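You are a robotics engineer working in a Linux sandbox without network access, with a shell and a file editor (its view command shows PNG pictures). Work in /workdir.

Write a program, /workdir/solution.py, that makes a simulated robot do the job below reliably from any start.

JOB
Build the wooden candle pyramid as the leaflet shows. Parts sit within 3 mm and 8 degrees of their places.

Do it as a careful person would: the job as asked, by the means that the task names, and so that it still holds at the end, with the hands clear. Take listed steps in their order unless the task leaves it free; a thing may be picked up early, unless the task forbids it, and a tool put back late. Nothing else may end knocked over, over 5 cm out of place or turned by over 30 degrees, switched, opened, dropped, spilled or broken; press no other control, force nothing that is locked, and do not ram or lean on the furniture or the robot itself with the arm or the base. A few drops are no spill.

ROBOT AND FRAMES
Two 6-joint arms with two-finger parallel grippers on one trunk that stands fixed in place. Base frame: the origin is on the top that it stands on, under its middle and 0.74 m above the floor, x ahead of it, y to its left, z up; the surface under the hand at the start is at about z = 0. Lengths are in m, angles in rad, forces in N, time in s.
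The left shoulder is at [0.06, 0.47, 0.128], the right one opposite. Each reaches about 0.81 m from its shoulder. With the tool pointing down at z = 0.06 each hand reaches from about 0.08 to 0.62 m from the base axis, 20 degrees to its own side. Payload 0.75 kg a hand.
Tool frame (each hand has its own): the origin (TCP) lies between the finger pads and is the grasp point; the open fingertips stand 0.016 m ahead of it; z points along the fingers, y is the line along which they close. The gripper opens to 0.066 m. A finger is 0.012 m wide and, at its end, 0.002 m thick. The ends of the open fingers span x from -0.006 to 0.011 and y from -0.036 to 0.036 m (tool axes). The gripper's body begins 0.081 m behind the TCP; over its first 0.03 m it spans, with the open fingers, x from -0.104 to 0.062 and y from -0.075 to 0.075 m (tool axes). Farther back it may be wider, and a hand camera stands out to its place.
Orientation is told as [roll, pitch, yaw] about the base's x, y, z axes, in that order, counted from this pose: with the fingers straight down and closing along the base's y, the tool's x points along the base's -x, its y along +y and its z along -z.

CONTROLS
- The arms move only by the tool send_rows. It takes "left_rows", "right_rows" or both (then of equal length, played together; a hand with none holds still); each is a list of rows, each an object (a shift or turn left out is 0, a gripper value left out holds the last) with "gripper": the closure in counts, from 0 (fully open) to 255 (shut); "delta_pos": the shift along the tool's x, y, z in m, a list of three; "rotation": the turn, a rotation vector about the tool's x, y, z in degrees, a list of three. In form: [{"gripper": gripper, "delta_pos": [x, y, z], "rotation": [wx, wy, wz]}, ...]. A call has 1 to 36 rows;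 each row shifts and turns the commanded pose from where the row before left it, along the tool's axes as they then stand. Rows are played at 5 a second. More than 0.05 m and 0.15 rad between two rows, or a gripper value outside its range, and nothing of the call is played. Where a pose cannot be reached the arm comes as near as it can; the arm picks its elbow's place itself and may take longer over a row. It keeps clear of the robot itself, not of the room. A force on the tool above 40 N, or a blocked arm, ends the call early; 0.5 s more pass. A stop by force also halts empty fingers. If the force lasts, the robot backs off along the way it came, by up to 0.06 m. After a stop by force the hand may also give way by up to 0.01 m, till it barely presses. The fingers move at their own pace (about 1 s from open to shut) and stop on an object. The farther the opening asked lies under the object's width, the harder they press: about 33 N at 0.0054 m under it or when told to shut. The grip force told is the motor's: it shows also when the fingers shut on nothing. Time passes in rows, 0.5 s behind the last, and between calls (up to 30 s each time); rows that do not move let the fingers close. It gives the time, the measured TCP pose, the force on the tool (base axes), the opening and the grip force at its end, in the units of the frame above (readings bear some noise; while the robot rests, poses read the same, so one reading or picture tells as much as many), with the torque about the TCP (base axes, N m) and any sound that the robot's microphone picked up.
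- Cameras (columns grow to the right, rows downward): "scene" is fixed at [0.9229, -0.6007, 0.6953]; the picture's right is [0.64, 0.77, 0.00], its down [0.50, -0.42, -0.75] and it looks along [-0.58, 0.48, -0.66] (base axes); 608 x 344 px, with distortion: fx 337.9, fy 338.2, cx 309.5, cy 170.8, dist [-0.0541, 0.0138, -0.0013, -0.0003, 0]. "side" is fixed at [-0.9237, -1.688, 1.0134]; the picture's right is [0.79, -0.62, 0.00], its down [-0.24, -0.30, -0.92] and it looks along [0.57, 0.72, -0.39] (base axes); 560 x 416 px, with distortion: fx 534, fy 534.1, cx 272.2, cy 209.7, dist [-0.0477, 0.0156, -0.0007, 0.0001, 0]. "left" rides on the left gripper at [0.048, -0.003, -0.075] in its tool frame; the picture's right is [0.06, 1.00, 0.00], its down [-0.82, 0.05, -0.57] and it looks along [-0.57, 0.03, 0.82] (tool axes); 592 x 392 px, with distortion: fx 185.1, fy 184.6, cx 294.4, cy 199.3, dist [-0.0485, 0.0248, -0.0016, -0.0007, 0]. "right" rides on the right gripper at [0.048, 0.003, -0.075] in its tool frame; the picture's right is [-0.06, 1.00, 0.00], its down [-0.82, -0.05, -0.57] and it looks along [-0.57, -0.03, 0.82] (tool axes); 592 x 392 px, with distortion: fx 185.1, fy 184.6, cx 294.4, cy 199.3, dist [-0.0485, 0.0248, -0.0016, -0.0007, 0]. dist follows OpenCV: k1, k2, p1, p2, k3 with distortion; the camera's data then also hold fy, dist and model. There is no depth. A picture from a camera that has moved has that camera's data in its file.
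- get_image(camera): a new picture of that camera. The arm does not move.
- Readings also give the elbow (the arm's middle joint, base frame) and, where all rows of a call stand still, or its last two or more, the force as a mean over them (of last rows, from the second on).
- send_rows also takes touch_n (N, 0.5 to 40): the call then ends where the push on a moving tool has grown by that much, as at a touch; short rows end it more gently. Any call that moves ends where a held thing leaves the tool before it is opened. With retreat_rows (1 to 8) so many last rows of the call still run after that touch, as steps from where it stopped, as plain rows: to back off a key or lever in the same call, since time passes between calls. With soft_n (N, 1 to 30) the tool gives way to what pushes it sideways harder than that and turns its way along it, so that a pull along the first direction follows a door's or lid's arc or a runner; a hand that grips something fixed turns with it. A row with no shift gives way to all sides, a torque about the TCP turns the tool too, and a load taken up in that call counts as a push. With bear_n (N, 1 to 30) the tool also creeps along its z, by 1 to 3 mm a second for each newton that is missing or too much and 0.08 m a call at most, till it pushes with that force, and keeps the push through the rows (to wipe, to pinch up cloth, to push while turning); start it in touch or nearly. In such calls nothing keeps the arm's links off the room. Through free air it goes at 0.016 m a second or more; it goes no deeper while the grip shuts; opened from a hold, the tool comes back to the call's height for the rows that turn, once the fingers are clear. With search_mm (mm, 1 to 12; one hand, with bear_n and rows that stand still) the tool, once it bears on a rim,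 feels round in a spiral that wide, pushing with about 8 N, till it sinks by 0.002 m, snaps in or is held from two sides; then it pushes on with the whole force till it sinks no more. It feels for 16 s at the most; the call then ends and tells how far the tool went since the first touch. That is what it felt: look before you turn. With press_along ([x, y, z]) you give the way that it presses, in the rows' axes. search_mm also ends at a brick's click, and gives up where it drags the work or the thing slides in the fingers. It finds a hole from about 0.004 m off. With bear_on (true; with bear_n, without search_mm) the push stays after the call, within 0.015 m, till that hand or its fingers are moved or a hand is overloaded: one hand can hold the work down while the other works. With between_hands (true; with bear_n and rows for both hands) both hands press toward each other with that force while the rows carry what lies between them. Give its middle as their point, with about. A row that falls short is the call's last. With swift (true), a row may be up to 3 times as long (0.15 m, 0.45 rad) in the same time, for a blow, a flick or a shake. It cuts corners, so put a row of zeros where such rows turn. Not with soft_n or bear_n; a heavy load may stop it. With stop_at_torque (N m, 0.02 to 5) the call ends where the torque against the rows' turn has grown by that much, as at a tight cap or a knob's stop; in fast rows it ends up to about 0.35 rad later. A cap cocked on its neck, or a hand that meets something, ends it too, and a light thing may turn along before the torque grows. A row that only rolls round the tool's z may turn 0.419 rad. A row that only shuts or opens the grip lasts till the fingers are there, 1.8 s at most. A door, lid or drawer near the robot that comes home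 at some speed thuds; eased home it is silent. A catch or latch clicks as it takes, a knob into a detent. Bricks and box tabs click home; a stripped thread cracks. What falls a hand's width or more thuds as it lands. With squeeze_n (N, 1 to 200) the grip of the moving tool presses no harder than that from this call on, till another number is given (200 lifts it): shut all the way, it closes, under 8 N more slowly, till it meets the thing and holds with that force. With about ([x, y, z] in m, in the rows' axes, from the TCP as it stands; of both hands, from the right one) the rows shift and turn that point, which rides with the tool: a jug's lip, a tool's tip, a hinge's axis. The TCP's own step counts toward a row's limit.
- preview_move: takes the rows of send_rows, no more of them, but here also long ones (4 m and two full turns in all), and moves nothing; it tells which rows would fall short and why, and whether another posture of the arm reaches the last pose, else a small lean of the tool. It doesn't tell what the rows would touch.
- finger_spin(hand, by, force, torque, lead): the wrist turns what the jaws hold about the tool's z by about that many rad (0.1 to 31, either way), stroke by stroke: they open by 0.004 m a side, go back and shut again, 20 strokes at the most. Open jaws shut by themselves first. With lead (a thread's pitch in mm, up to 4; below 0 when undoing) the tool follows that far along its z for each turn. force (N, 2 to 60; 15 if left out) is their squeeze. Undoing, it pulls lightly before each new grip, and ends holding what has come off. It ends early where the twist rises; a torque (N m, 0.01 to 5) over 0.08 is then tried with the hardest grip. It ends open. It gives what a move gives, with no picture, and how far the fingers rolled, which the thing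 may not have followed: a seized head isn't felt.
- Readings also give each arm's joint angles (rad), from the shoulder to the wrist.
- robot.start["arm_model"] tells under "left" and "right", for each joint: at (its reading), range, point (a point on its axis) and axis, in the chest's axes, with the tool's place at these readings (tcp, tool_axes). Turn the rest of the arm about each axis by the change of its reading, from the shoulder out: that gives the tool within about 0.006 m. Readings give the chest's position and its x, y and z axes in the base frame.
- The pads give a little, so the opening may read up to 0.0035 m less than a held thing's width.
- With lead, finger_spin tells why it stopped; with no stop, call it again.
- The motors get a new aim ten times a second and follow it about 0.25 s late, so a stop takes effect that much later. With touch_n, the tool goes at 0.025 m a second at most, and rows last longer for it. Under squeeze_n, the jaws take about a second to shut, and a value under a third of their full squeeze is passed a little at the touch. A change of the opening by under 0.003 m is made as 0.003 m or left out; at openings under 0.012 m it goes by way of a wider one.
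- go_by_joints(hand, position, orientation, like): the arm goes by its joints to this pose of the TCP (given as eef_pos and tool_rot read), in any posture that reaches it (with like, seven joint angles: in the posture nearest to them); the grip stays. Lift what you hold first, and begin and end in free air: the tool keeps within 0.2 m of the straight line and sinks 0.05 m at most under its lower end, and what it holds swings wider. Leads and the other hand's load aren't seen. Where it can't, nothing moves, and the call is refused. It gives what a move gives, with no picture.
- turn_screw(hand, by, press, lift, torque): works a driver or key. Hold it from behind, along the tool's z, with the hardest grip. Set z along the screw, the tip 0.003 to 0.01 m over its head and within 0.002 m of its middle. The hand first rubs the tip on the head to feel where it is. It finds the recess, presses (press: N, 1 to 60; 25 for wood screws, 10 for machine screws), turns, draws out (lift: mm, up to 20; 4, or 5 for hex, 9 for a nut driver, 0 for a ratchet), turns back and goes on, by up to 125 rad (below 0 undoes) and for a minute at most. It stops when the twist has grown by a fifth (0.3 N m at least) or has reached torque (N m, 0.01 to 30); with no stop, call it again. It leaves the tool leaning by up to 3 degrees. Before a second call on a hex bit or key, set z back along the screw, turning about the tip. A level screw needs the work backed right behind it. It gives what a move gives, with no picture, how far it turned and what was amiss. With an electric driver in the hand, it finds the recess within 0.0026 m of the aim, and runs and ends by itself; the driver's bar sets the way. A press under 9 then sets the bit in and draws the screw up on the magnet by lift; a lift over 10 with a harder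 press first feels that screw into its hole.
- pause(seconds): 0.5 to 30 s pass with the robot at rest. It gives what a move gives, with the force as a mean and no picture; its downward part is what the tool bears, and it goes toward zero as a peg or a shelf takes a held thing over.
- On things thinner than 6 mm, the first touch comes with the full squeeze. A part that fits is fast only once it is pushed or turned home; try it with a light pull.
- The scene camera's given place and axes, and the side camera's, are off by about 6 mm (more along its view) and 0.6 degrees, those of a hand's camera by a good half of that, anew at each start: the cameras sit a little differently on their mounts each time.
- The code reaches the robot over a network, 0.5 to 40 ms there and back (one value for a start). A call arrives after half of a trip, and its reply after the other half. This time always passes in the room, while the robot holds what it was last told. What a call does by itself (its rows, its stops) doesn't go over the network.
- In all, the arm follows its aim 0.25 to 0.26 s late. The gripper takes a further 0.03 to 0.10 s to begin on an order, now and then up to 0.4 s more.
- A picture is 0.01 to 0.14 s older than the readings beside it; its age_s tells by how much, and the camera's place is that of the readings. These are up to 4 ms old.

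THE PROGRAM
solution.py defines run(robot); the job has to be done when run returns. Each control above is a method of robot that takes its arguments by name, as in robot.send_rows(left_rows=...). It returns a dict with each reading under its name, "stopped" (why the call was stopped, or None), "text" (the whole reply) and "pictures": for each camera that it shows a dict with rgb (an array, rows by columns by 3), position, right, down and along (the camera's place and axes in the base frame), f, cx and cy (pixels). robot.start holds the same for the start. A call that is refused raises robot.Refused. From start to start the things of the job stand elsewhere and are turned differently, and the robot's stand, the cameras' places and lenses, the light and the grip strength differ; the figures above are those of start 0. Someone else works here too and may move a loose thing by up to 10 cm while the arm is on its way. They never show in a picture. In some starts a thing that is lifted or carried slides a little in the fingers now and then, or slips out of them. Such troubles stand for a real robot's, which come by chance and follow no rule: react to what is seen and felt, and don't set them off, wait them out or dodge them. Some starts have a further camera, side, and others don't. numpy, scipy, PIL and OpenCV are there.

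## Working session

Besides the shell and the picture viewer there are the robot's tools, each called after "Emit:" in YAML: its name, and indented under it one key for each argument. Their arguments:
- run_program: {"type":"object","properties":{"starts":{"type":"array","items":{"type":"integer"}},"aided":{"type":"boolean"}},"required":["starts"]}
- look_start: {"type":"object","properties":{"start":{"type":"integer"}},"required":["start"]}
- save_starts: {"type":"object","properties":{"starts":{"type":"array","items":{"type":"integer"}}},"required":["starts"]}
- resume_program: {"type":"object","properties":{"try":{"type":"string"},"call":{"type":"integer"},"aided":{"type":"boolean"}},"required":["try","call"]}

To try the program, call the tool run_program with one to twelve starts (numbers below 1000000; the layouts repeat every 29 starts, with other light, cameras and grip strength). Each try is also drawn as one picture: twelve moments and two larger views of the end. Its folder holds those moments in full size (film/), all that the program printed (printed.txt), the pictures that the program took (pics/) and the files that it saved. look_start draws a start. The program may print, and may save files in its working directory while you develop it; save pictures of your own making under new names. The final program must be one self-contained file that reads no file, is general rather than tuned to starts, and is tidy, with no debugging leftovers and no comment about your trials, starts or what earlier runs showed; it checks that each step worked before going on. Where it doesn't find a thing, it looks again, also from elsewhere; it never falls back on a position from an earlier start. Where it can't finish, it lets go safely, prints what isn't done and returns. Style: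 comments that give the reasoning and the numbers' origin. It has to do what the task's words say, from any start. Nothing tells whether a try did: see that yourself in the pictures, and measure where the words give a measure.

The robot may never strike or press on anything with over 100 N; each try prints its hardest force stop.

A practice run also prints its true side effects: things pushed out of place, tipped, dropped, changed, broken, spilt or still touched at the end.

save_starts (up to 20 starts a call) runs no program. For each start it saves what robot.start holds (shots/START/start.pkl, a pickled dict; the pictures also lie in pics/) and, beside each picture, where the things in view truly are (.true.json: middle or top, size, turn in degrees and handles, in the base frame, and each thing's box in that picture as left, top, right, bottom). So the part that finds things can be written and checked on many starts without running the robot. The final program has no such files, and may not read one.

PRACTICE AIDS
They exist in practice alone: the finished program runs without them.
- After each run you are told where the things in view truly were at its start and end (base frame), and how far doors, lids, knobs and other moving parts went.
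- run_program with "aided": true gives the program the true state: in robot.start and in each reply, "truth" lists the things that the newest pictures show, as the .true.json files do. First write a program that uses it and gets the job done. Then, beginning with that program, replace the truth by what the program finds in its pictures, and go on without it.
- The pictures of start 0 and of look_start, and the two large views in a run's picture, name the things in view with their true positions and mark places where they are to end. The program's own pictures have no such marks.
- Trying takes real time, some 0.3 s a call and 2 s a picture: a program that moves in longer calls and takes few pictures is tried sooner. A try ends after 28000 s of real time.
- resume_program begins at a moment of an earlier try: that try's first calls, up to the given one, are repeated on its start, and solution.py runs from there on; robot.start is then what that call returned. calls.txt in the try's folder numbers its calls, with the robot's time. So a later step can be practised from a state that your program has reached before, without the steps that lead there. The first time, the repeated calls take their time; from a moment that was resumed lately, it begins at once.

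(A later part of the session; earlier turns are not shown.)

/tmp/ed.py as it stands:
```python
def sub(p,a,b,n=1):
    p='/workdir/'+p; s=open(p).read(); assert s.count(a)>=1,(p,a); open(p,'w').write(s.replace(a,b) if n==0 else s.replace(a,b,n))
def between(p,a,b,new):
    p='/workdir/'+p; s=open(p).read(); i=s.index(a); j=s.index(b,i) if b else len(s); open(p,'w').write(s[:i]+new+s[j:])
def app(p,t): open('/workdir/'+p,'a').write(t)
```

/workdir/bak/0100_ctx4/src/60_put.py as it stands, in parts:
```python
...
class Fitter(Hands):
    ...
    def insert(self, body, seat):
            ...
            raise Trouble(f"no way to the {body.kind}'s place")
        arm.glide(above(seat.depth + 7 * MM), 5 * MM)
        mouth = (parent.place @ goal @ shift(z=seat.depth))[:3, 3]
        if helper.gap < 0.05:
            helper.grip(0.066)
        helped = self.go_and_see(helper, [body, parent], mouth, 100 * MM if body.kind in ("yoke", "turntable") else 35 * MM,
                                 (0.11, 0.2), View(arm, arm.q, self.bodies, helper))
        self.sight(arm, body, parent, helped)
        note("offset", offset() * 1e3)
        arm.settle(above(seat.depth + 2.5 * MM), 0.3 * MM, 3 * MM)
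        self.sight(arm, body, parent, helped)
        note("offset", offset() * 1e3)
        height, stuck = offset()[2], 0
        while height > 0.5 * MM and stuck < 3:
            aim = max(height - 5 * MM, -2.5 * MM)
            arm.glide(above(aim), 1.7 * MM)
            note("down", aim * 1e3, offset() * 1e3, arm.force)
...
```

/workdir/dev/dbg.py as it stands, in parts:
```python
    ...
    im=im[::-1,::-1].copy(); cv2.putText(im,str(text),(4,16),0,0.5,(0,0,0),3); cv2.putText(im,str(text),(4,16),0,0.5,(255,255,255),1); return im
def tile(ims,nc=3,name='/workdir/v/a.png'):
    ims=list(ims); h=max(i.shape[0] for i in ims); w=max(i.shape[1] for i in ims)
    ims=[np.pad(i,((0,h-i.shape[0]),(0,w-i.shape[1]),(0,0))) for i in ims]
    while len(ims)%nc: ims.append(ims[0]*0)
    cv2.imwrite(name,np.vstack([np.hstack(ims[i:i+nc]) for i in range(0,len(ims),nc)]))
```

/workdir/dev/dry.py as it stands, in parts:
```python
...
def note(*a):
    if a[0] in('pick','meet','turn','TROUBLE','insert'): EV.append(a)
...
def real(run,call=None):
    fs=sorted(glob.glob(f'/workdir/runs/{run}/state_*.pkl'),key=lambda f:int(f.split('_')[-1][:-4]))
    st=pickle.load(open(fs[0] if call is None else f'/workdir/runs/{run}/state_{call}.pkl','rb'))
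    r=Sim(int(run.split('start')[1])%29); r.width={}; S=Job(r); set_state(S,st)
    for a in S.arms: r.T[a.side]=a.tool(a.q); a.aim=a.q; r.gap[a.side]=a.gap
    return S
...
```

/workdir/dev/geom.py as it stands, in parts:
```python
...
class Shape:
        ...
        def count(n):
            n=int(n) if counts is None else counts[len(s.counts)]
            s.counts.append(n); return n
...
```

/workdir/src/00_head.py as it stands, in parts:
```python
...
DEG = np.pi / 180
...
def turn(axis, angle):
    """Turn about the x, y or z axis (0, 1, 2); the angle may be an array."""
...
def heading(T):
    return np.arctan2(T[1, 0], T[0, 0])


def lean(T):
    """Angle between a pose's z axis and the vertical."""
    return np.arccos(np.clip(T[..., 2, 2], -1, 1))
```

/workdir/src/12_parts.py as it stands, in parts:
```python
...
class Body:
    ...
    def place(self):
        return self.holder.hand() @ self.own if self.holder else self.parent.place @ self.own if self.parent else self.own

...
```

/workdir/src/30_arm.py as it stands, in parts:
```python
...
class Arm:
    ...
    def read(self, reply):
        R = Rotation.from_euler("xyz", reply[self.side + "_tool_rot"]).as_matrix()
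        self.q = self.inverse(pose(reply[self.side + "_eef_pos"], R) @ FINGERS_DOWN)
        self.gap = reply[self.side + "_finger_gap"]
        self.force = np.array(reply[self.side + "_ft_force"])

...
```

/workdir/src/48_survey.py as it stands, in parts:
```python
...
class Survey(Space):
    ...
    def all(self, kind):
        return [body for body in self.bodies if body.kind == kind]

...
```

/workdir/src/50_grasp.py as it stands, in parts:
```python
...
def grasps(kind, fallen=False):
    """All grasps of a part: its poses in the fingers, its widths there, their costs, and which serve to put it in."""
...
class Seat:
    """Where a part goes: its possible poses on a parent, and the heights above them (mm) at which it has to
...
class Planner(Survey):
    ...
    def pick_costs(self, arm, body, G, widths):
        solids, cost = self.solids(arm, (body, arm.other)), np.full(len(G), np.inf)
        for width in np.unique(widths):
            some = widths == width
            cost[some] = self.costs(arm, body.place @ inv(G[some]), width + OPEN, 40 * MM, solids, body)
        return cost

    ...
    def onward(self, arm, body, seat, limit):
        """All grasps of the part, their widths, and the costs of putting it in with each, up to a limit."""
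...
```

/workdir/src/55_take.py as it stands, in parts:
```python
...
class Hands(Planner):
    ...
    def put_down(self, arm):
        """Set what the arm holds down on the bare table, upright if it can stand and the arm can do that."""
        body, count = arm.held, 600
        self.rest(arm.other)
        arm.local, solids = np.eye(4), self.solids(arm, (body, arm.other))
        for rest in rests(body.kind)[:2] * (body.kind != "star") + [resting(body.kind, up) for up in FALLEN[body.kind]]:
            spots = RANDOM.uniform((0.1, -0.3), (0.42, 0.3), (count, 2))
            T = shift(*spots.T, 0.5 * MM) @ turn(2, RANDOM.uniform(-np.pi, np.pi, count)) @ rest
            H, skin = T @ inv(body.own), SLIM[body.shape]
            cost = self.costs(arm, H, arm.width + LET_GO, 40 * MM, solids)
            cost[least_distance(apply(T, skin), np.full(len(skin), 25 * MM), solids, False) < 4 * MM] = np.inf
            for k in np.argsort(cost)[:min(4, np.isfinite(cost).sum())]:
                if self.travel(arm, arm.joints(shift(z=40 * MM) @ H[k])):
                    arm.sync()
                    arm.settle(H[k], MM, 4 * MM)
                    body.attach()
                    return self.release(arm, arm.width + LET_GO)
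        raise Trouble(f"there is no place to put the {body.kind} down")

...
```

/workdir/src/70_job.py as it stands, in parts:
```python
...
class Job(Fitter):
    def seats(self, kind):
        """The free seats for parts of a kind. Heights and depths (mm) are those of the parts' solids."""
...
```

Emit:
run_program:
  starts: [58,59,60,61,62,63,64,66,67,69]

```text
start 58: the program ran to its end; ended at 1721 s after 974 calls; force stops 0; side effects: none; picture: runs/029_start58/film.png
truly, at the start (base frame, m): pyramid base middle [0.336, 0.025, 0.016], turned -92.0 degrees; wooden pillar middle [0.383, 0.437, 0.069], turned -55.0 degrees; red candle middle [0.333, 0.403, 0.043], turned -55.0 degrees; wooden pillar middle [0.417, 0.388, 0.069], turned -55.0 degrees; red candle middle [0.367, 0.354, 0.043], turned -55.0 degrees; wooden pillar middle [0.451, 0.338, 0.069], turned -55.0 degrees; red candle middle [0.401, 0.304, 0.043], turned -55.0 degrees; pyramid turntable middle [0.055, 0.179, 0.075], turned -84.0 degrees; little fir tree middle [0.468, 0.21, 0.026], turned 101.0 degrees; little snowman middle [0.169, 0.22, 0.026], turned -24.0 degrees; little bell middle [0.088, 0.264, 0.024], turned 156.0 degrees; three-armed yoke middle [0.301, -0.179, 0.007], turned -89.0 degrees; vane hub middle [0.228, -0.411, 0.024], turned -108.0 degrees; wooden vane middle [0.45, -0.125, 0.026], turned 0.0 degrees; wooden vane middle [0.56, -0.209, 0.011], turned -40.0 degrees; wooden vane middle [0.591, -0.29, 0.011], turned -24.0 degrees
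truly, at the end (base frame, m): pyramid base middle [0.336, 0.025, 0.016], turned -92.0 degrees; wooden pillar middle [0.304, 0.085, 0.079], turned -107.0 degrees; red candle middle [0.375, -0.049, 0.053], turned -77.0 degrees; wooden pillar middle [0.3, -0.033, 0.079], turned -137.0 degrees; red candle middle [0.253, 0.027, 0.053], turned -32.0 degrees; wooden pillar middle [0.404, 0.022, 0.079], turned -77.0 degrees; red candle middle [0.381, 0.095, 0.053], turned -151.0 degrees; pyramid turntable middle [0.337, 0.025, 0.093], turned -34.0 degrees; little fir tree middle [0.32, -0.001, 0.06], turned 65.0 degrees; little snowman middle [0.367, 0.023, 0.06], turned -13.0 degrees; little bell middle [0.323, 0.051, 0.058], turned -73.0 degrees; three-armed yoke middle [0.329, 0.011, 0.131], turned 148.0 degrees; vane hub middle [0.336, 0.024, 0.176], turned -170.0 degrees; wooden vane middle [0.276, 0.013, 0.189], turned -170.0 degrees; wooden vane middle [0.357, 0.082, 0.189], turned 70.0 degrees; wooden vane middle [0.397, 0.035, 0.189], turned 10.0 degrees
real 1858 pics 251 moves 1349 cpu 162 calls 974 MB 534

start 59: the program ran to its end; ended at 1814 s after 1042 calls; force stops 0; side effects: none; picture: runs/029_start59/film.png
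truly, at the start (base frame, m): pyramid base middle [0.316, 0.066, 0.016], turned -94.0 degrees; wooden pillar middle [0.395, 0.457, 0.069], turned -86.0 degrees; red candle middle [0.335, 0.452, 0.043], turned -86.0 degrees; wooden pillar middle [0.399, 0.397, 0.069], turned -86.0 degrees; red candle middle [0.34, 0.392, 0.043], turned -86.0 degrees; wooden pillar middle [0.404, 0.337, 0.069], turned -86.0 degrees; red candle middle [0.344, 0.333, 0.043], turned -86.0 degrees; pyramid turntable middle [0.09, 0.294, 0.075], turned 97.0 degrees; little fir tree middle [0.161, 0.146, 0.026], turned 7.0 degrees; little snowman middle [0.25, 0.244, 0.026], turned 76.0 degrees; little bell middle [0.26, 0.547, 0.024], turned -142.0 degrees; three-armed yoke middle [0.251, -0.135, 0.007], turned -90.0 degrees; vane hub middle [0.17, -0.351, 0.024], turned 69.0 degrees; wooden vane middle [0.147, -0.072, 0.011], turned 40.0 degrees; wooden vane middle [-0.014, -0.094, 0.011], turned 163.0 degrees; wooden vane middle [0.293, -0.359, 0.011], turned 102.0 degrees
truly, at the end (base frame, m): pyramid base middle [0.316, 0.066, 0.016], turned -94.0 degrees; wooden pillar middle [0.286, 0.127, 0.079], turned -140.0 degrees; red candle middle [0.233, 0.072, 0.053], turned -79.0 degrees; wooden pillar middle [0.278, 0.01, 0.079], turned -170.0 degrees; red candle middle [0.362, 0.135, 0.053], turned 176.0 degrees; wooden pillar middle [0.384, 0.061, 0.079], turned -79.0 degrees; red candle middle [0.352, -0.008, 0.053], turned -169.0 degrees; pyramid turntable middle [0.316, 0.066, 0.093], turned -157.0 degrees; little fir tree middle [0.298, 0.043, 0.06], turned -29.0 degrees; little snowman middle [0.346, 0.063, 0.06], turned 99.0 degrees; little bell middle [0.305, 0.094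, 0.058], turned 17.0 degrees; three-armed yoke middle [0.331, 0.066, 0.131], turned -94.0 degrees; vane hub middle [0.316, 0.066, 0.176], turned 4.0 degrees; wooden vane middle [0.378, 0.071, 0.188], turned 4.0 degrees; wooden vane middle [0.204, -0.204, 0.011], turned -129.0 degrees; wooden vane middle [0.255, 0.062, 0.19], turned -176.0 degrees
progress")
<run_path>.Trouble: ten goes brought no progress

real 2113 pics 256 moves 1640 cpu 142 calls 1042 MB 395

start 60: the program ran to its end; ended at 2152 s after 1158 calls; force stops 0; side effects: none; picture: runs/029_start60/film.png
truly, at the start (base frame, m): pyramid base middle [0.351, 0.089, 0.016], turned -91.0 degrees; wooden pillar middle [0.426, 0.427, 0.069], turned -86.0 degrees; red candle middle [0.366, 0.423, 0.043], turned -86.0 degrees; wooden pillar middle [0.43, 0.367, 0.069], turned -86.0 degrees; red candle middle [0.371, 0.363, 0.043], turned -86.0 degrees; wooden pillar middle [0.435, 0.308, 0.069], turned -86.0 degrees; red candle middle [0.375, 0.303, 0.043], turned -86.0 degrees; pyramid turntable middle [0.312, 0.545, 0.075], turned 90.0 degrees; little fir tree middle [0.52, 0.51, 0.026], turned 154.0 degrees; little snowman middle [0.278, 0.412, 0.026], turned -22.0 degrees; little bell middle [0.21, 0.355, 0.024], turned 97.0 degrees; three-armed yoke middle [0.296, -0.152, 0.007], turned -91.0 degrees; vane hub middle [0.285, -0.29, 0.024], turned 177.0 degrees; wooden vane middle [0.45, -0.075, 0.026], turned 0.0 degrees; wooden vane middle [0.45, -0.125, 0.026], turned 0.0 degrees; wooden vane middle [0.053, -0.198, 0.011], turned -107.0 degrees
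truly, at the end (base frame, m): pyramid base middle [0.351, 0.089, 0.016], turned -91.0 degrees; wooden pillar middle [0.318, 0.148, 0.079], turned -134.0 degrees; red candle middle [0.268, 0.09, 0.053], turned -76.0 degrees; wooden pillar middle [0.316, 0.03, 0.079], turned -167.0 degrees; red candle middle [0.393, 0.16, 0.053], turned 179.0 degrees; wooden pillar middle [0.419, 0.088, 0.079], turned -76.0 degrees; red candle middle [0.392, 0.016, 0.053], turned -90.0 degrees; pyramid turntable middle [0.351, 0.088, 0.093], turned -18.0 degrees; little fir tree middle [0.331, 0.11, 0.06], turned -150.0 degrees; little snowman middle [0.342, 0.059, 0.06], turned 83.0 degrees; little bell middle [0.38, 0.095, 0.058], turned 111.0 degrees; three-armed yoke middle [0.367, 0.089, 0.131], turned -90.0 degrees; vane hub middle [0.351, 0.088, 0.176], turned 125.0 degrees; wooden vane middle [0.377, 0.144, 0.189], turned 65.0 degrees; wooden vane middle [0.324, 0.033, 0.189], turned -117.0 degrees; wooden vane middle [0.386, 0.038, 0.189], turned -55.0 degrees
progress")
<run_path>.Trouble: ten goes brought no progress

real 2329 pics 289 moves 1752 cpu 189 calls 1158 MB 394

start 61: the program ran to its end; ended at 2084 s after 1161 calls; force stops 0; side effects: none; picture: runs/029_start61/film.png
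truly, at the start (base frame, m): pyramid base middle [0.367, 0.025, 0.016], turned -92.0 degrees; wooden pillar middle [0.47, 0.38, 0.069], turned -90.0 degrees; red candle middle [0.41, 0.38, 0.043], turned -90.0 degrees; wooden pillar middle [0.47, 0.32, 0.069], turned -90.0 degrees; red candle middle [0.41, 0.32, 0.043], turned -90.0 degrees; wooden pillar middle [0.47, 0.26, 0.069], turned -90.0 degrees; red candle middle [0.41, 0.26, 0.043], turned -90.0 degrees; pyramid turntable middle [0.189, 0.23, 0.075], turned 34.0 degrees; little fir tree middle [0.219, 0.035, 0.026], turned -9.0 degrees; little snowman middle [0.099, 0.331, 0.026], turned 155.0 degrees; little bell middle [0.185, 0.101, 0.024], turned -26.0 degrees; three-armed yoke middle [0.301, -0.185, 0.007], turned -90.0 degrees; vane hub middle [0.474, -0.469, 0.024], turned 16.0 degrees; wooden vane middle [0.086, -0.086, 0.011], turned -131.0 degrees; wooden vane middle [0.121, -0.174, 0.011], turned -171.0 degrees; wooden vane middle [0.539, -0.277, 0.011], turned -56.0 degrees
truly, at the end (base frame, m): pyramid base middle [0.367, 0.024, 0.016], turned -92.0 degrees; wooden pillar middle [0.335, 0.084, 0.079], turned -140.0 degrees; red candle middle [0.405, -0.049, 0.053], turned -128.0 degrees; wooden pillar middle [0.33, -0.033, 0.079], turned -78.0 degrees; red candle middle [0.284, 0.027, 0.053], turned -77.0 degrees; wooden pillar middle [0.434, 0.022, 0.079], turned -108.0 degrees; red candle middle [0.411, 0.094, 0.053], turned -180.0 degrees; pyramid turntable middle [0.366, 0.024, 0.093], turned 98.0 degrees; little fir tree middle [0.397, 0.028, 0.06], turned -137.0 degrees; little snowman middle [0.348, 0.048, 0.06], turned 13.0 degrees; little bell middle [0.356, -0.003, 0.058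], turned -33.0 degrees; three-armed yoke middle [0.359, 0.012, 0.131], turned 148.0 degrees; vane hub middle [0.367, 0.024, 0.176], turned 176.0 degrees; wooden vane middle [0.401, 0.075, 0.189], turned 55.0 degrees; wooden vane middle [0.428, 0.019, 0.189], turned -4.0 degrees; wooden vane middle [0.393, -0.031, 0.189], turned -64.0 degrees
real 2241 pics 262 moves 1684 cpu 182 calls 1161 MB 523

start 62: the program ran to its end; ended at 2207 s after 1248 calls; force stops 0; side effects: none; picture: runs/029_start62/film.png
truly, at the start (base frame, m): pyramid base middle [0.19, 0.027, 0.016], turned -101.0 degrees; wooden pillar middle [0.407, 0.388, 0.069], turned -78.0 degrees; red candle middle [0.349, 0.375, 0.043], turned -78.0 degrees; wooden pillar middle [0.42, 0.329, 0.069], turned -78.0 degrees; red candle middle [0.361, 0.316, 0.043], turned -78.0 degrees; wooden pillar middle [0.433, 0.27, 0.069], turned -78.0 degrees; red candle middle [0.374, 0.258, 0.043], turned -78.0 degrees; pyramid turntable middle [0.169, 0.251, 0.075], turned 61.0 degrees; little fir tree middle [0.191, 0.382, 0.026], turned -87.0 degrees; little snowman middle [0.193, 0.438, 0.026], turned -78.0 degrees; little bell middle [0.402, 0.013, 0.024], turned -41.0 degrees; three-armed yoke middle [0.188, -0.203, 0.007], turned 91.0 degrees; vane hub middle [0.52, -0.46, 0.024], turned 116.0 degrees; wooden vane middle [0.413, -0.077, 0.011], turned 2.0 degrees; wooden vane middle [0.279, -0.362, 0.011], turned -20.0 degrees; wooden vane middle [0.346, -0.253, 0.02], turned -2.0 degrees
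truly, at the end (base frame, m): pyramid base middle [0.19, 0.027, 0.016], turned -101.0 degrees; wooden pillar middle [0.257, 0.014, 0.079], turned -100.0 degrees; red candle middle [0.109, 0.042, 0.053], turned -116.0 degrees; wooden pillar middle [0.168, 0.091, 0.079], turned -125.0 degrees; red candle middle [0.218, -0.052, 0.053], turned -116.0 degrees; wooden pillar middle [0.146, -0.024, 0.079], turned -147.0 degrees; red candle middle [0.245, 0.089, 0.053], turned -176.0 degrees; pyramid turntable middle [0.191, 0.027, 0.093], turned -30.0 degrees; little fir tree middle [0.175, 0.052, 0.06], turned 31.0 degrees; little snowman middle [0.176, 0.001, 0.06], turned 147.0 degrees; little bell middle [0.22, 0.027, 0.058], turned -130.0 degrees; three-armed yoke middle [0.186, 0.042, 0.131], turned 19.0 degrees; vane hub middle [0.191, 0.026, 0.176], turned 166.0 degrees; wooden vane middle [0.148, -0.017, 0.189], turned -134.0 degrees; wooden vane middle [0.25, 0.011, 0.189], turned -14.0 degrees; wooden vane middle [0.131, 0.041, 0.189], turned 166.0 degrees
real 2304 pics 320 moves 1712 cpu 178 calls 1248 MB 395

start 63: the program ran to its end; ended at 1958 s after 1126 calls; force stops 0; side effects: none; picture: runs/029_start63/film.png
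truly, at the start (base frame, m): pyramid base middle [0.348, -0.065, 0.016], turned -90.0 degrees; wooden pillar middle [0.457, 0.273, 0.069], turned -97.0 degrees; red candle middle [0.397, 0.28, 0.043], turned -97.0 degrees; wooden pillar middle [0.45, 0.214, 0.069], turned -97.0 degrees; red candle middle [0.39, 0.221, 0.043], turned -97.0 degrees; wooden pillar middle [0.443, 0.154, 0.069], turned -97.0 degrees; red candle middle [0.384, 0.161, 0.043], turned -97.0 degrees; pyramid turntable middle [0.148, 0.072, 0.075], turned 42.0 degrees; little fir tree middle [0.254, 0.177, 0.026], turned 96.0 degrees; little snowman middle [0.343, 0.384, 0.026], turned 174.0 degrees; little bell middle [0.169, 0.301, 0.024], turned -70.0 degrees; three-armed yoke middle [0.218, -0.282, 0.007], turned 77.0 degrees; vane hub middle [0.232, -0.432, 0.024], turned 62.0 degrees; wooden vane middle [0.452, -0.214, 0.026], turned -1.0 degrees; wooden vane middle [0.451, -0.264, 0.026], turned -1.0 degrees; wooden vane middle [0.458, -0.388, 0.011], turned -108.0 degrees
truly, at the end (base frame, m): pyramid base middle [0.348, -0.065, 0.016], turned -90.0 degrees; wooden pillar middle [0.314, -0.123, 0.079], turned -45.0 degrees; red candle middle [0.265, -0.064, 0.053], turned -104.0 degrees; wooden pillar middle [0.416, -0.065, 0.079], turned -90.0 degrees; red candle middle [0.39, 0.007, 0.053], turned -151.0 degrees; wooden pillar middle [0.315, -0.006, 0.079], turned 10.0 degrees; red candle middle [0.389, -0.137, 0.053], turned -43.0 degrees; pyramid turntable middle [0.348, -0.065, 0.093], turned -33.0 degrees; little fir tree middle [0.335, -0.037, 0.06], turned -148.0 degrees; little snowman middle [0.332, -0.09, 0.06], turned -99.0 degrees; little bell middle [0.378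, -0.066, 0.058], turned 125.0 degrees; three-armed yoke middle [0.34, -0.078, 0.131], turned 150.0 degrees; vane hub middle [0.349, -0.065, 0.176], turned -62.0 degrees; wooden vane middle [0.377, -0.119, 0.189], turned -62.0 degrees; wooden vane middle [0.41, -0.067, 0.189], turned -2.0 degrees; wooden vane middle [0.32, -0.011, 0.189], turned 118.0 degrees
real 2209 pics 269 moves 1658 cpu 193 calls 1126 MB 396

start 64: the program ran to its end; ended at 1705 s after 979 calls; force stops 0; side effects: none; picture: runs/029_start64/film.png
truly, at the start (base frame, m): pyramid base middle [0.211, 0.02, 0.016], turned -89.0 degrees; wooden pillar middle [0.35, 0.366, 0.069], turned -90.0 degrees; red candle middle [0.29, 0.365, 0.043], turned -90.0 degrees; wooden pillar middle [0.35, 0.306, 0.069], turned -90.0 degrees; red candle middle [0.29, 0.305, 0.043], turned -90.0 degrees; wooden pillar middle [0.351, 0.246, 0.069], turned -90.0 degrees; red candle middle [0.291, 0.245, 0.043], turned -90.0 degrees; pyramid turntable middle [0.173, 0.339, 0.075], turned 161.0 degrees; little fir tree middle [0.479, 0.352, 0.026], turned 30.0 degrees; little snowman middle [0.045, 0.313, 0.026], turned 119.0 degrees; little bell middle [0.456, 0.483, 0.024], turned 126.0 degrees; three-armed yoke middle [0.202, -0.23, 0.007], turned -92.0 degrees; vane hub middle [0.042, -0.298, 0.024], turned 170.0 degrees; wooden vane middle [0.347, -0.123, 0.026], turned 1.0 degrees; wooden vane middle [0.334, -0.248, 0.027], turned 126.0 degrees; wooden vane middle [0.453, -0.211, 0.011], turned 65.0 degrees
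truly, at the end (base frame, m): pyramid base middle [0.211, 0.02, 0.016], turned -89.0 degrees; wooden pillar middle [0.176, 0.078, 0.079], turned -146.0 degrees; red candle middle [0.251, 0.092, 0.053], turned -178.0 degrees; wooden pillar middle [0.279, 0.021, 0.079], turned -164.0 degrees; red candle middle [0.129, 0.018, 0.053], turned -89.0 degrees; wooden pillar middle [0.179, -0.04, 0.079], turned -134.0 degrees; red candle middle [0.254, -0.052, 0.053], turned -58.0 degrees; pyramid turntable middle [0.211, 0.02, 0.093], turned 88.0 degrees; little fir tree middle [0.197, 0.046, 0.06], turned 86.0 degrees; little snowman middle [0.195, -0.006, 0.06], turned 58.0 degrees; little bell middle [0.242, 0.018, 0.058], turned -116.0 degrees; three-armed yoke middle [0.205, 0.007, 0.131], turned 151.0 degrees; vane hub middle [0.212, 0.019, 0.176], turned 46.0 degrees; wooden vane middle [0.228, -0.04, 0.189], turned -74.0 degrees; wooden vane middle [0.169, -0.024, 0.189], turned -134.0 degrees; wooden vane middle [0.152, 0.034, 0.189], turned 166.0 degrees
real 1921 pics 272 moves 1434 cpu 129 calls 979 MB 403

start 66: the program ran to its end; ended at 2083 s after 1117 calls; force stops 0; side effects: none; picture: runs/029_start66/film.png
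truly, at the start (base frame, m): pyramid base middle [0.365, 0.017, 0.016], turned -94.0 degrees; wooden pillar middle [0.404, 0.377, 0.069], turned -85.0 degrees; red candle middle [0.344, 0.372, 0.043], turned -85.0 degrees; wooden pillar middle [0.409, 0.317, 0.069], turned -85.0 degrees; red candle middle [0.349, 0.312, 0.043], turned -85.0 degrees; wooden pillar middle [0.414, 0.258, 0.069], turned -85.0 degrees; red candle middle [0.354, 0.253, 0.043], turned -85.0 degrees; pyramid turntable middle [0.15, 0.112, 0.075], turned 94.0 degrees; little fir tree middle [0.504, 0.347, 0.026], turned -96.0 degrees; little snowman middle [0.214, 0.211, 0.026], turned -110.0 degrees; little bell middle [0.272, 0.22, 0.024], turned 121.0 degrees; three-armed yoke middle [0.3, -0.185, 0.007], turned -90.0 degrees; vane hub middle [0.288, -0.318, 0.024], turned 163.0 degrees; wooden vane middle [0.21, -0.434, 0.011], turned -177.0 degrees; wooden vane middle [0.415, -0.438, 0.011], turned 167.0 degrees; wooden vane middle [0.505, -0.24, 0.011], turned 65.0 degrees
truly, at the end (base frame, m): pyramid base middle [0.365, 0.016, 0.016], turned -95.0 degrees; wooden pillar middle [0.336, 0.078, 0.079], turned -124.0 degrees; red candle middle [0.401, -0.059, 0.053], turned -101.0 degrees; wooden pillar middle [0.326, -0.039, 0.079], turned -20.0 degrees; red candle middle [0.282, 0.023, 0.053], turned -64.0 degrees; wooden pillar middle [0.433, 0.011, 0.079], turned -96.0 degrees; red candle middle [0.413, 0.084, 0.053], turned -160.0 degrees; pyramid turntable middle [0.365, 0.016, 0.093], turned 111.0 degrees; little fir tree middle [0.36, -0.013, 0.06], turned 11.0 degrees; little snowman middle [0.393, 0.027, 0.06], turned -58.0 degrees; little bell middle [0.342, 0.035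, 0.058], turned -144.0 degrees; three-armed yoke middle [0.358, 0.031, 0.131], turned 25.0 degrees; vane hub middle [0.365, 0.016, 0.176], turned 93.0 degrees; wooden vane middle [0.42, -0.012, 0.189], turned -27.0 degrees; wooden vane middle [0.311, 0.044, 0.189], turned 153.0 degrees; wooden vane middle [0.362, 0.077, 0.189], turned 93.0 degrees
real 2398 pics 277 moves 1794 cpu 219 calls 1117 MB 537

start 67: the program ran to its end; ended at 1829 s after 1070 calls; force stops 0; side effects: none; picture: runs/029_start67/film.png
truly, at the start (base frame, m): pyramid base middle [0.265, 0.026, 0.016], turned 6.0 degrees; wooden pillar middle [0.46, 0.367, 0.069], turned -90.0 degrees; red candle middle [0.4, 0.367, 0.043], turned -90.0 degrees; wooden pillar middle [0.46, 0.307, 0.069], turned -90.0 degrees; red candle middle [0.4, 0.307, 0.043], turned -90.0 degrees; wooden pillar middle [0.461, 0.247, 0.069], turned -90.0 degrees; red candle middle [0.401, 0.247, 0.043], turned -90.0 degrees; pyramid turntable middle [0.199, 0.35, 0.075], turned -172.0 degrees; little fir tree middle [0.312, 0.407, 0.026], turned 21.0 degrees; little snowman middle [0.223, 0.184, 0.026], turned -33.0 degrees; little bell middle [0.379, 0.178, 0.024], turned -47.0 degrees; three-armed yoke middle [0.301, -0.185, 0.007], turned -90.0 degrees; vane hub middle [0.454, -0.514, 0.024], turned -55.0 degrees; wooden vane middle [0.45, -0.125, 0.026], turned 0.0 degrees; wooden vane middle [0.45, -0.175, 0.026], turned 0.0 degrees; wooden vane middle [0.414, -0.403, 0.02], turned 81.0 degrees
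truly, at the end (base frame, m): pyramid base middle [0.265, 0.026, 0.016], turned 6.0 degrees; wooden pillar middle [0.258, 0.093, 0.079], turned 94.0 degrees; red candle middle [0.189, 0.058, 0.053], turned -102.0 degrees; wooden pillar middle [0.21, -0.014, 0.079], turned -100.0 degrees; red candle middle [0.332, 0.075, 0.053], turned 157.0 degrees; wooden pillar middle [0.328, -0.002, 0.079], turned -44.0 degrees; red candle middle [0.275, -0.057, 0.053], turned 172.0 degrees; pyramid turntable middle [0.265, 0.026, 0.093], turned 84.0 degrees; little fir tree middle [0.247, 0.001, 0.06], turned 166.0 degrees; little snowman middle [0.295, 0.022, 0.06], turned -40.0 degrees; little bell middle [0.253, 0.054, 0.058], turned -128.0 degrees; three-armed yoke middle [0.279, 0.019, 0.131], turned -114.0 degrees; vane hub middle [0.265, 0.026, 0.176], turned -79.0 degrees; wooden vane middle [0.254, 0.086, 0.189], turned 101.0 degrees; wooden vane middle [0.277, -0.035, 0.189], turned -79.0 degrees; wooden vane middle [0.219, -0.015, 0.189], turned -139.0 degrees
real 1977 pics 280 moves 1502 cpu 122 calls 1070 MB 396

start 69: the program ran to its end; ended at 2094 s after 1135 calls; force stops 0; side effects: none; picture: runs/029_start69/film.png
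truly, at the start (base frame, m): pyramid base middle [0.328, -0.067, 0.016], turned -91.0 degrees; wooden pillar middle [0.423, 0.288, 0.069], turned -98.0 degrees; red candle middle [0.364, 0.297, 0.043], turned -98.0 degrees; wooden pillar middle [0.414, 0.229, 0.069], turned -98.0 degrees; red candle middle [0.355, 0.238, 0.043], turned -98.0 degrees; wooden pillar middle [0.405, 0.17, 0.069], turned -98.0 degrees; red candle middle [0.346, 0.179, 0.043], turned -98.0 degrees; pyramid turntable middle [0.18, 0.153, 0.075], turned 37.0 degrees; little fir tree middle [0.323, 0.365, 0.026], turned 29.0 degrees; little snowman middle [0.133, 0.285, 0.026], turned 33.0 degrees; little bell middle [0.476, -0.087, 0.024], turned 133.0 degrees; three-armed yoke middle [0.299, -0.276, 0.007], turned -91.0 degrees; vane hub middle [0.249, -0.457, 0.024], turned 124.0 degrees; wooden vane middle [0.382, -0.628, 0.011], turned -65.0 degrees; wooden vane middle [0.12, -0.274, 0.011], turned 68.0 degrees; wooden vane middle [0.488, -0.283, 0.011], turned 13.0 degrees
truly, at the end (base frame, m): pyramid base middle [0.328, -0.067, 0.016], turned -91.0 degrees; wooden pillar middle [0.293, -0.125, 0.079], turned -46.0 degrees; red candle middle [0.245, -0.066, 0.053], turned -121.0 degrees; wooden pillar middle [0.396, -0.068, 0.079], turned -91.0 degrees; red candle middle [0.368, -0.14, 0.053], turned -61.0 degrees; wooden pillar middle [0.295, -0.007, 0.079], turned -121.0 degrees; red candle middle [0.37, 0.004, 0.053], turned -136.0 degrees; pyramid turntable middle [0.328, -0.067, 0.093], turned 83.0 degrees; little fir tree middle [0.31, -0.091, 0.06], turned 157.0 degrees; little snowman middle [0.358, -0.07, 0.06], turned 85.0 degrees; little bell middle [0.316,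 -0.039, 0.058], turned 52.0 degrees; three-armed yoke middle [0.344, -0.067, 0.131], turned -91.0 degrees; vane hub middle [0.328, -0.066, 0.176], turned 10.0 degrees; wooden vane middle [0.388, -0.055, 0.189], turned 10.0 degrees; wooden vane middle [0.349, -0.009, 0.189], turned 70.0 degrees; wooden vane middle [0.307, -0.124, 0.189], turned -110.0 degrees
real 2213 pics 272 moves 1691 cpu 166 calls 1135 MB 402
```

```bash
cd /workdir; sort -k2 -n /tmp/mem.txt | tail -2; cat > rep <<'EOF'
#!/usr/bin/env python3
import sys,glob,re
for d in sorted(glob.glob(f'/workdir/runs/{sys.argv[1]}_*')):
    out=[];last=0
    for l in open(d+'/notes.txt'):
        w=l.split()
        if len(w)<3 or not w[0].isdigit(): continue
        n,k=int(w[0]),w[2]
        if k=='pick': out.append(' '+w[3][:3]+w[4][0].upper()); 
        elif k=='meet': out.append('>')
        elif k=='CHECKPOINT':
            if w[3]!='0' and n-last>70 and last: out.append('(%d)'%(n-last))
            if w[3]=='0': out.append('S%d'%n)
            last=n
        elif k=='turn': out.append(' @%d:TURN%s%s'%(n,w[4],w[5][0]))
        elif k=='down!': out.append('v')
        elif k=='TROUBLE': out.append(' [%d %s]'%(n,' '.join(w[3:]).replace('the ','').replace('is not where it was','LOST')))
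        elif k in('STOPPED','SHORT','SOUND'): out.append(' {%d %s %s}'%(n,k,' '.join(w[3:])[-45:] if k!='STOPPED' else ' '.join(w[3:])[:60]))
        elif k=='found': out.append(' <found %s>'%' '.join(w[3:8]))
        elif k in('BUILT','CRASH','TIMEOUT'): out.append(' '+k)
    s=''.join(out); s=re.sub(r'( (tur|tre|sno|bel|pil|can|yok|hub|van|sta)[LR]>?){3,}(?= )',lambda m:' ..%d..%s'%(m.group(0).count(' '),m.group(1)),s)
    print(d.split('_')[-1],s[:int(sys.argv[2]) if len(sys.argv)>2 else 900])
EOF
chmod +x rep; ./rep 029
```

```text
05:59:22 3892 1.55
05:57:22 3895 0.77
start58 S80 ..11.. yokR [489 right hand is held up] yokR [492 yoke LOST] <found yoke 0 [0.214 -0.168 0.002]> yokR(82) ..8.. staL BUILT
start59 S81 ..17.. vanR> @853:TURN-75l vanR @887:TURN75l [890 vane LOST] @904:TURN75l @924:TURN42.1l @945:TURN-75l @963:TURN-48.5r vanR @998:TURN75l @1017:TURN47.3l CRASH
start60 S122 ..16.. vanR vanR>(80) vanR> @929:TURN-75l [933 yoke LOST] @946:TURN-75l @963:TURN-37.5l vanR @996:TURN75l @1015:TURN40.8l [1017 vane LOST] @1031:TURN40.6l [1033 hub LOST] @1047:TURN40.8l vanL [1081 vane LOST] <found vane 0 [0.229 -0.171 0.005]> vanR> CRASH
start61 S81 ..17.. vanR> @849:TURN75l vanR @882:TURN-51.9l vanR>(122) @971:TURN61.8l vanR @1007:TURN75l @1024:TURN38.9l vanR>(133) staL BUILT
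start62 S203 turL [205 star LOST] <found star 1 [0.282 0.227 0.003]> ..4.. treL [351 candle LOST] ..3.. pilL [521 pillar won't go in](100) ..10.. vanR> [1013 hub LOST](94) vanR> @1113:TURN62.3r vanR>(79) staL BUILT
start63 S80 ..6.. pilL [343 pillar sits badly] ..5.. pilR pilR(206) ..11.. vanR> @998:TURN-75r vanR>(72) staL BUILT
start64 S81 turL [83 turntable LOST] <found turntable 0 [0.120 0.290 -0.001]> ..19.. staR [938 there is no place to put star down] [939 there is no place to put star down] BUILT
start66 S81 ..17.. vanR> @839:TURN-75l vanR>(79) vanR @934:TURN75l [941 vane LOST] @956:TURN75l [973 vane LOST] vanL>(138) staL BUILT
start67 S80 ..5.. pilL [268 pillar sits badly] pilL [314 pillar sits badly] pilR(131) pilL pilL [448 pillar sits badly] pilL(85) ..12.. staL BUILT
start69 S82 ..16.. vanR> @807:TURN75l vanR>(80) @887:TURN-75l @906:TURN-75r [910 vane LOST] @923:TURN-75l vanR @958:TURN75l @985:TURN-75l [989 yoke LOST] @1003:TURN-75r vanR>(192) staL BUILT
```

```bash
cd /workdir && ./show 029_start59 . 200 | awk '$1>=850 && $1<=925' | grep -v "^ *offset" | head -50; ./show 029_start64 . 150 | awk '$1>=920' | grep -vE "down |wiggled" | head -20
```

```text
853 sight hub 0.62/183 bas 0.57/107 van 0.64/139 grip [0.5 -0.1 0.0 -21.4 71.3 5.4] parent [0.5 0.0 0.1 2.9 1.5 2.8] 
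853 SEATED vane [0.4 -0.1 0.0 -22.9 39.4 -1.8]
853 CHECKPOINT 17
853 turn hub -75 left 1.3
857 track vane 1 0.553 139 [1.4 0.9 -0.3 0.9 1.6 0.5]
857 audit bas 0.45/80 pil 0.31/54 pil 0.37/48 tur 0.53/128 yok 0.46/228 hub 0.65/87 tre 0.58/23 bel 0.41/28 van 0.56/135 van 0.53/71 van 0.54/46 van 0.34/34 van 0.57/34
861 track vane 2 0.588 214 [-0.5 -0.5 0.3 -0.5 -0.5 -0.7]
865 at grasp [1.4 0.5 2.3 -1.3 3.6 1.9]
866 shut 6.9 7.7
871 track vane 1 0.648 103 [-0.7 -1.2 0.9 0.5 0.3 -3.7]
871 pick vane right 90 [16.0 -6.3 6.3] 14
875 track vane 1 0.813 141 [0.6 -1.2 1.3 -84.4 -4.7 -8.0]
875 audit van 0.81/141
879 track vane 2 0.748 250 [-0.2 0.1 0.4 -1.1 3.4 1.4]
883 at grasp [-0.1 0.3 0.4 -0.5 1.1 6.9]
884 shut 13 14
887 grip vane 0.554 94.9 [0.2 0.1 -0.4 -14.6 19.8 5.2]
887 turn hub 75 left 1.32
890 track vane 1 0.173 102 [-0.7 1.9 2.9 9.3 6.0 -11.4]
890 TROUBLE the vane is not where it was
903 confirm base 0.383 394
903 confirm hub 0.447 192
903 confirm vane 0.553 218
904 turn hub 75 left 2.03
906 track vane 1 0.601 95.7 [-0.3 -0.5 1.0 1.2 0.2 2.1]
906 audit pil 0.25/11 yok 0.40/94 hub 0.46/64 van 0.63/95 van 0.51/50 van 0.62/107 van 0.55/49
910 track vane 2 0.645 188 [0.4 -0.5 -0.2 -5.4 -2.5 -2.1]
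916 at grasp [-0.1 -1.0 0.4 2.0 0.1 -0.6]
917 shut 6.9 7.7
922 track vane 1 0.567 65.5 [0.0 0.9 -0.8 0.8 1.6 2.5]
924 turn hub 42.1 left 1.42
     offset [-0.3 0.6 17.4 5.2 2.8 -4.5]
     offset [0.3 -0.1 10.0 -2.8 1.2 5.4]
     offset [0.3 0.1 -0.1 3.7 1.4 1.9]
     offset [0.3 0.2 -0.2 3.2 1.8 1.1]
     offset [0.1 -0.7 15.9 5.3 3.7 0.3]
     offset [-1.1 0.6 8.1 5.3 4.4 5.5]
     offset [-0.0 0.1 0.8 -3.9 -1.2 3.3]
     offset [0.5 -0.1 -0.4 6.5 -7.3 3.3]
     offset [-0.7 -1.6 18.2 -1.7 4.9 -3.2]
     offset [0.1 -0.9 7.9 -11.1 -0.8 1.3]
     offset [-0.4 -0.2 -0.3 9.6 6.3 8.9]
     offset [-0.2 -0.4 -0.1 10.0 0.4 10.7]
     offset [0.1 0.0 17.4 3.9 4.3 0.5]
     offset [-0.0 -0.0 8.4 0.8 1.2 1.3]
     offset [0.1 -0.3 0.0 5.6 3.3 -29.9]
     offset [-0.5 -0.2 0.1 6.9 1.2 -26.0]
     offset [0.9 -0.9 23.4 -2.3 -4.0 2.2]
     offset [1.7 -1.6 15.7 -1.5 1.8 2.0]
     offset [0.4 0.5 1.4 3.7 0.2 1.1]
     offset [0.6 0.6 2.4 -1.0 -8.6 -1.7]
```

```bash
cd /workdir && cat > /tmp/e9.py <<'EOF'
exec(open('/tmp/ed.py').read())
sub('src/60_put.py','"\\n          offset"','"offset"')
sub('src/55_take.py','''        body, count = arm.held, 600
''','''        body, count = arm.held, 600
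        note("down!", body)
''')
EOF
python3 /tmp/e9.py; sed -i 's/cut -c1-4,10-/cut -c1-4,9-/' show; cat > /tmp/d10.py <<'EOF'
import sys; sys.argv=['x']
exec(open('/workdir/dev/dry.py').read())
for run,call in (('029_start59',853),('029_start60',929),('029_start61',849),('029_start69',887)):
    S=real(run,call); hub=S.all('hub')[0]; own=hub.own
    for v in [v for v in S.all('vane') if not v.seated]:
        G,w,c,f=grasps('vane',True)
        print(run,(v.place[:3,3]*1e3).round(),round(heading(v.place)/DEG),round(lean(v.place)/DEG),{a.side[0]:[(int(round(x*1e3)),int(np.isfinite(p[w==x]).sum())) for x in np.unique(w)] for a in S.arms for p in [S.pick_costs(a,v,G,w)]})
    seat=S.seats('vane')[0]; print(' base',S.base.place[:2,3].round(2),'slot bearing',[round(heading(hub.place@T)/DEG) for T in seat.poses])
    for a in S.arms:
        row=[]
        for ang in range(-180,180,20):
            hub.own=own@turn(2,ang*DEG); row.append(S.onward(a,v,Seat(hub,seat.poses[:1],18),np.inf)[2].min())
        print('  ',a.side,np.array(row).round(1))
    hub.own=own
EOF
python3 /tmp/d10.py
```

```text
029_start59 [  22. -106.    5.] 163 80 {'l': [(3, 0), (8, 0), (10, 0), (14, 1)], 'r': [(3, 0), (8, 0), (10, 0), (14, 3)]}
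 base [0.31 0.07] slot bearing [-157]
   left [1.9 1.6 1.5 1.4 1.3 1.3 1.3 1.4 1.5 1.7 1.9 1.8 1.7 1.6 1.6 1.6 1.7 1.8]
   right [3.  2.6 2.5 2.6 2.9 inf inf inf 2.3 1.9 1.7 1.6 1.7 1.9 2.2 inf inf inf]
029_start60 [ 407. -126.   26.] 0 0 {'l': [(3, 0), (8, 0), (10, 0), (14, 0)], 'r': [(3, 0), (8, 49), (10, 0), (14, 0)]}
 base [0.35 0.09] slot bearing [-122]
   left [1.5 1.4 1.3 1.3 1.3 1.3 1.4 1.6 1.9 1.8 1.7 1.7 1.6 1.6 1.7 1.7 1.8 1.8]
   right [3.5 inf inf inf inf inf inf 2.1 1.9 1.8 1.8 2.  2.3 inf inf inf inf inf]
029_start61 [111. -57.   5.] -132 84 {'l': [(3, 0), (8, 0), (10, 0), (14, 10)], 'r': [(3, 0), (8, 0), (10, 0), (14, 10)]}
029_start61 [ 463. -262.    6.] -100 84 {'l': [(3, 0), (8, 0), (10, 0), (14, 0)], 'r': [(3, 0), (8, 0), (10, 0), (14, 0)]}
 base [0.37 0.02] slot bearing [37, -143]
   left [inf 2.6 2.  1.9 1.8 1.8 1.9 2.1 2.7 inf 2.  1.6 1.4 1.3 1.4 1.5 1.6 2.3]
   right [1.5 1.4 1.5 1.7 2.1 inf inf inf 2.4 2.1 2.  2.1 2.4 3.2 inf inf 2.2 1.8]
029_start69 [ 177. -108.    4.] 82 86 {'l': [(3, 0), (8, 0), (10, 0), (14, 0)], 'r': [(3, 0), (8, 0), (10, 0), (14, 5)]}
 base [ 0.32 -0.07] slot bearing [-80]
   left [1.5 1.5 1.6 1.8 2.3 inf inf inf 2.8 2.5 2.3 2.7 2.9 inf inf inf 2.1 1.7]
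   right [1.7 1.8 2.  1.7 1.5 1.4 1.3 1.3 1.3 1.4 1.5 1.8 2.  1.8 1.7 1.7 1.6 1.7]
```

```bash
cd /workdir && cat > pic <<'EOF'
#!/usr/bin/env python3
# pic scale run:call[:k] ...   -> the k-th fit picture of that call
import sys,glob,cv2,numpy as np
sc=float(sys.argv[1]); ims=[]
for a in sys.argv[2:]:
    run,call,*k=a.split(':'); d=glob.glob(f'/workdir/runs/{run.replace("_","_start")}')[0]
    fs=sorted(glob.glob(f'{d}/fits/{int(call):03d}_*.jpg'),key=lambda f:int(f.split('_')[-1][:-4])); im=cv2.imread(fs[int(k[0]) if k else -1])
    ims+=[cv2.resize(im[:,j:j+440],None,fx=sc,fy=sc,interpolation=cv2.INTER_AREA) for j in range(0,im.shape[1],440)]
nc=min(len(ims),int(3.6/sc))
while len(ims)%nc: ims.append(ims[0]*0)
cv2.imwrite('/workdir/v/a.png',np.vstack([np.hstack(ims[i:i+nc]) for i in range(0,len(ims),nc)]))
EOF
chmod +x pic; ./pic 0.85 029_59:871 029_59:890 029_60:933 029_60:1017 029_60:1033 029_66:941 029_66:973 029_69:910 029_69:989 029_62:1013 029_62:351; for x in 60:929:933 60:1015:1033 66:934:973 69:906:910 69:985:989 62:1005:1013 62:345:351; do IFS=: read s a b <<< $x; echo == $s; ./show 029_start$s 'audit|track|TROUBLE|confirm|turn|sight' 190 | awk -v a=$a -v b=$b '$1>=a && $1<=b' | grep -B1 TROUBLE; done
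```

```text
== 60
933  audit pil 0.17/15 can 0.55/19 can 0.69/24 yok 0.08/70 hub 0.09/125 van 0.06/97 van 0.18/137 van 0.32/66 van 0.06/39 van 0.43/78
933  TROUBLE the yoke is not where it was
== 60
== 66
941  track vane 2 0.212 241 [0.1 -0.3 0.7 -4.0 -0.6 -29.0]
941  TROUBLE the vane is not where it was
--
973  track vane 1 0.106 47 [-2.8 -0.7 -0.7 8.7 -31.2 50.6]
973  TROUBLE the vane is not where it was
== 69
910  track vane 1 0.0981 146 [-5.4 5.4 0.7 -10.9 -6.0 5.0]
910  TROUBLE the vane is not where it was
== 69
989  audit can 0.78/15 yok 0.07/44 hub 0.11/87 van 0.13/81 van 0.30/106 van 0.28/91 van 0.18/91
989  TROUBLE the yoke is not where it was
== 62
== 62
351  audit rac 0.37/118 can 0.14/39 can 0.09/47 can 0.11/46 tre 0.55/46
351  TROUBLE the candle is not where it wasTraceback (most recent call last):
  File "/workdir/./pic", line 7, in <module>
    fs=sorted(glob.glob(f'{d}/fits/{int(call):03d}_*.jpg'),key=lambda f:int(f.split('_')[-1][:-4])); im=cv2.imread(fs[int(k[0]) if k else -1])
                                                                                                                   ~~^^^^^^^^^^^^^^^^^^^^^^^^
IndexError: list index out of range
```

```bash
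cd /workdir && ./pic 0.85 029_59:871 029_59:890 029_60:933:0 029_60:933 029_66:941 029_66:973 029_69:910 029_69:989:0 029_69:989 029_62:351 && echo ok; ./show 029_start60 'audit|track|TROUBLE|confirm|turn|sight' 170 | awk '$1>=925 && $1<=950'; ./show 029_start62 'audit|track|TROUBLE|confirm|turn|sight' 170 | awk '$1>=1000 && $1<=1030'
```

```text
ok
929  sight hub 0.64/179 bas 0.40/87 van 0.62/200 grip [0.0 -0.1 0.0 -13.1 19.8 1.7] parent [-0.2 0.1 0.1 1.0 -4.3 6.6] 
929  turn hub -75 left 1.43
933  track vane 1 0.376 81.9 [0.8 -0.1 2.5 -17.8 13.6 -1.1]
933  audit pil 0.17/15 can 0.55/19 can 0.69/24 yok 0.08/70 hub 0.09/125 van 0.06/97 van 0.18/137 van 0.32/66 van 0.06/39 van 0.43/78
933  TROUBLE the yoke is not where it was
946  confirm base 0.406 426
946  confirm yoke 0.432 507
946  turn hub -75 left 1.66
949  track vane 1 0.643 103 [0.1 0.9 -0.5 1.2 0.0 -0.4]
949  audit pil 0.78/11 hub 0.58/107 van 0.64/104 van 0.66/107 van 0.55/79 van 0.70/76 van 0.58/72
```

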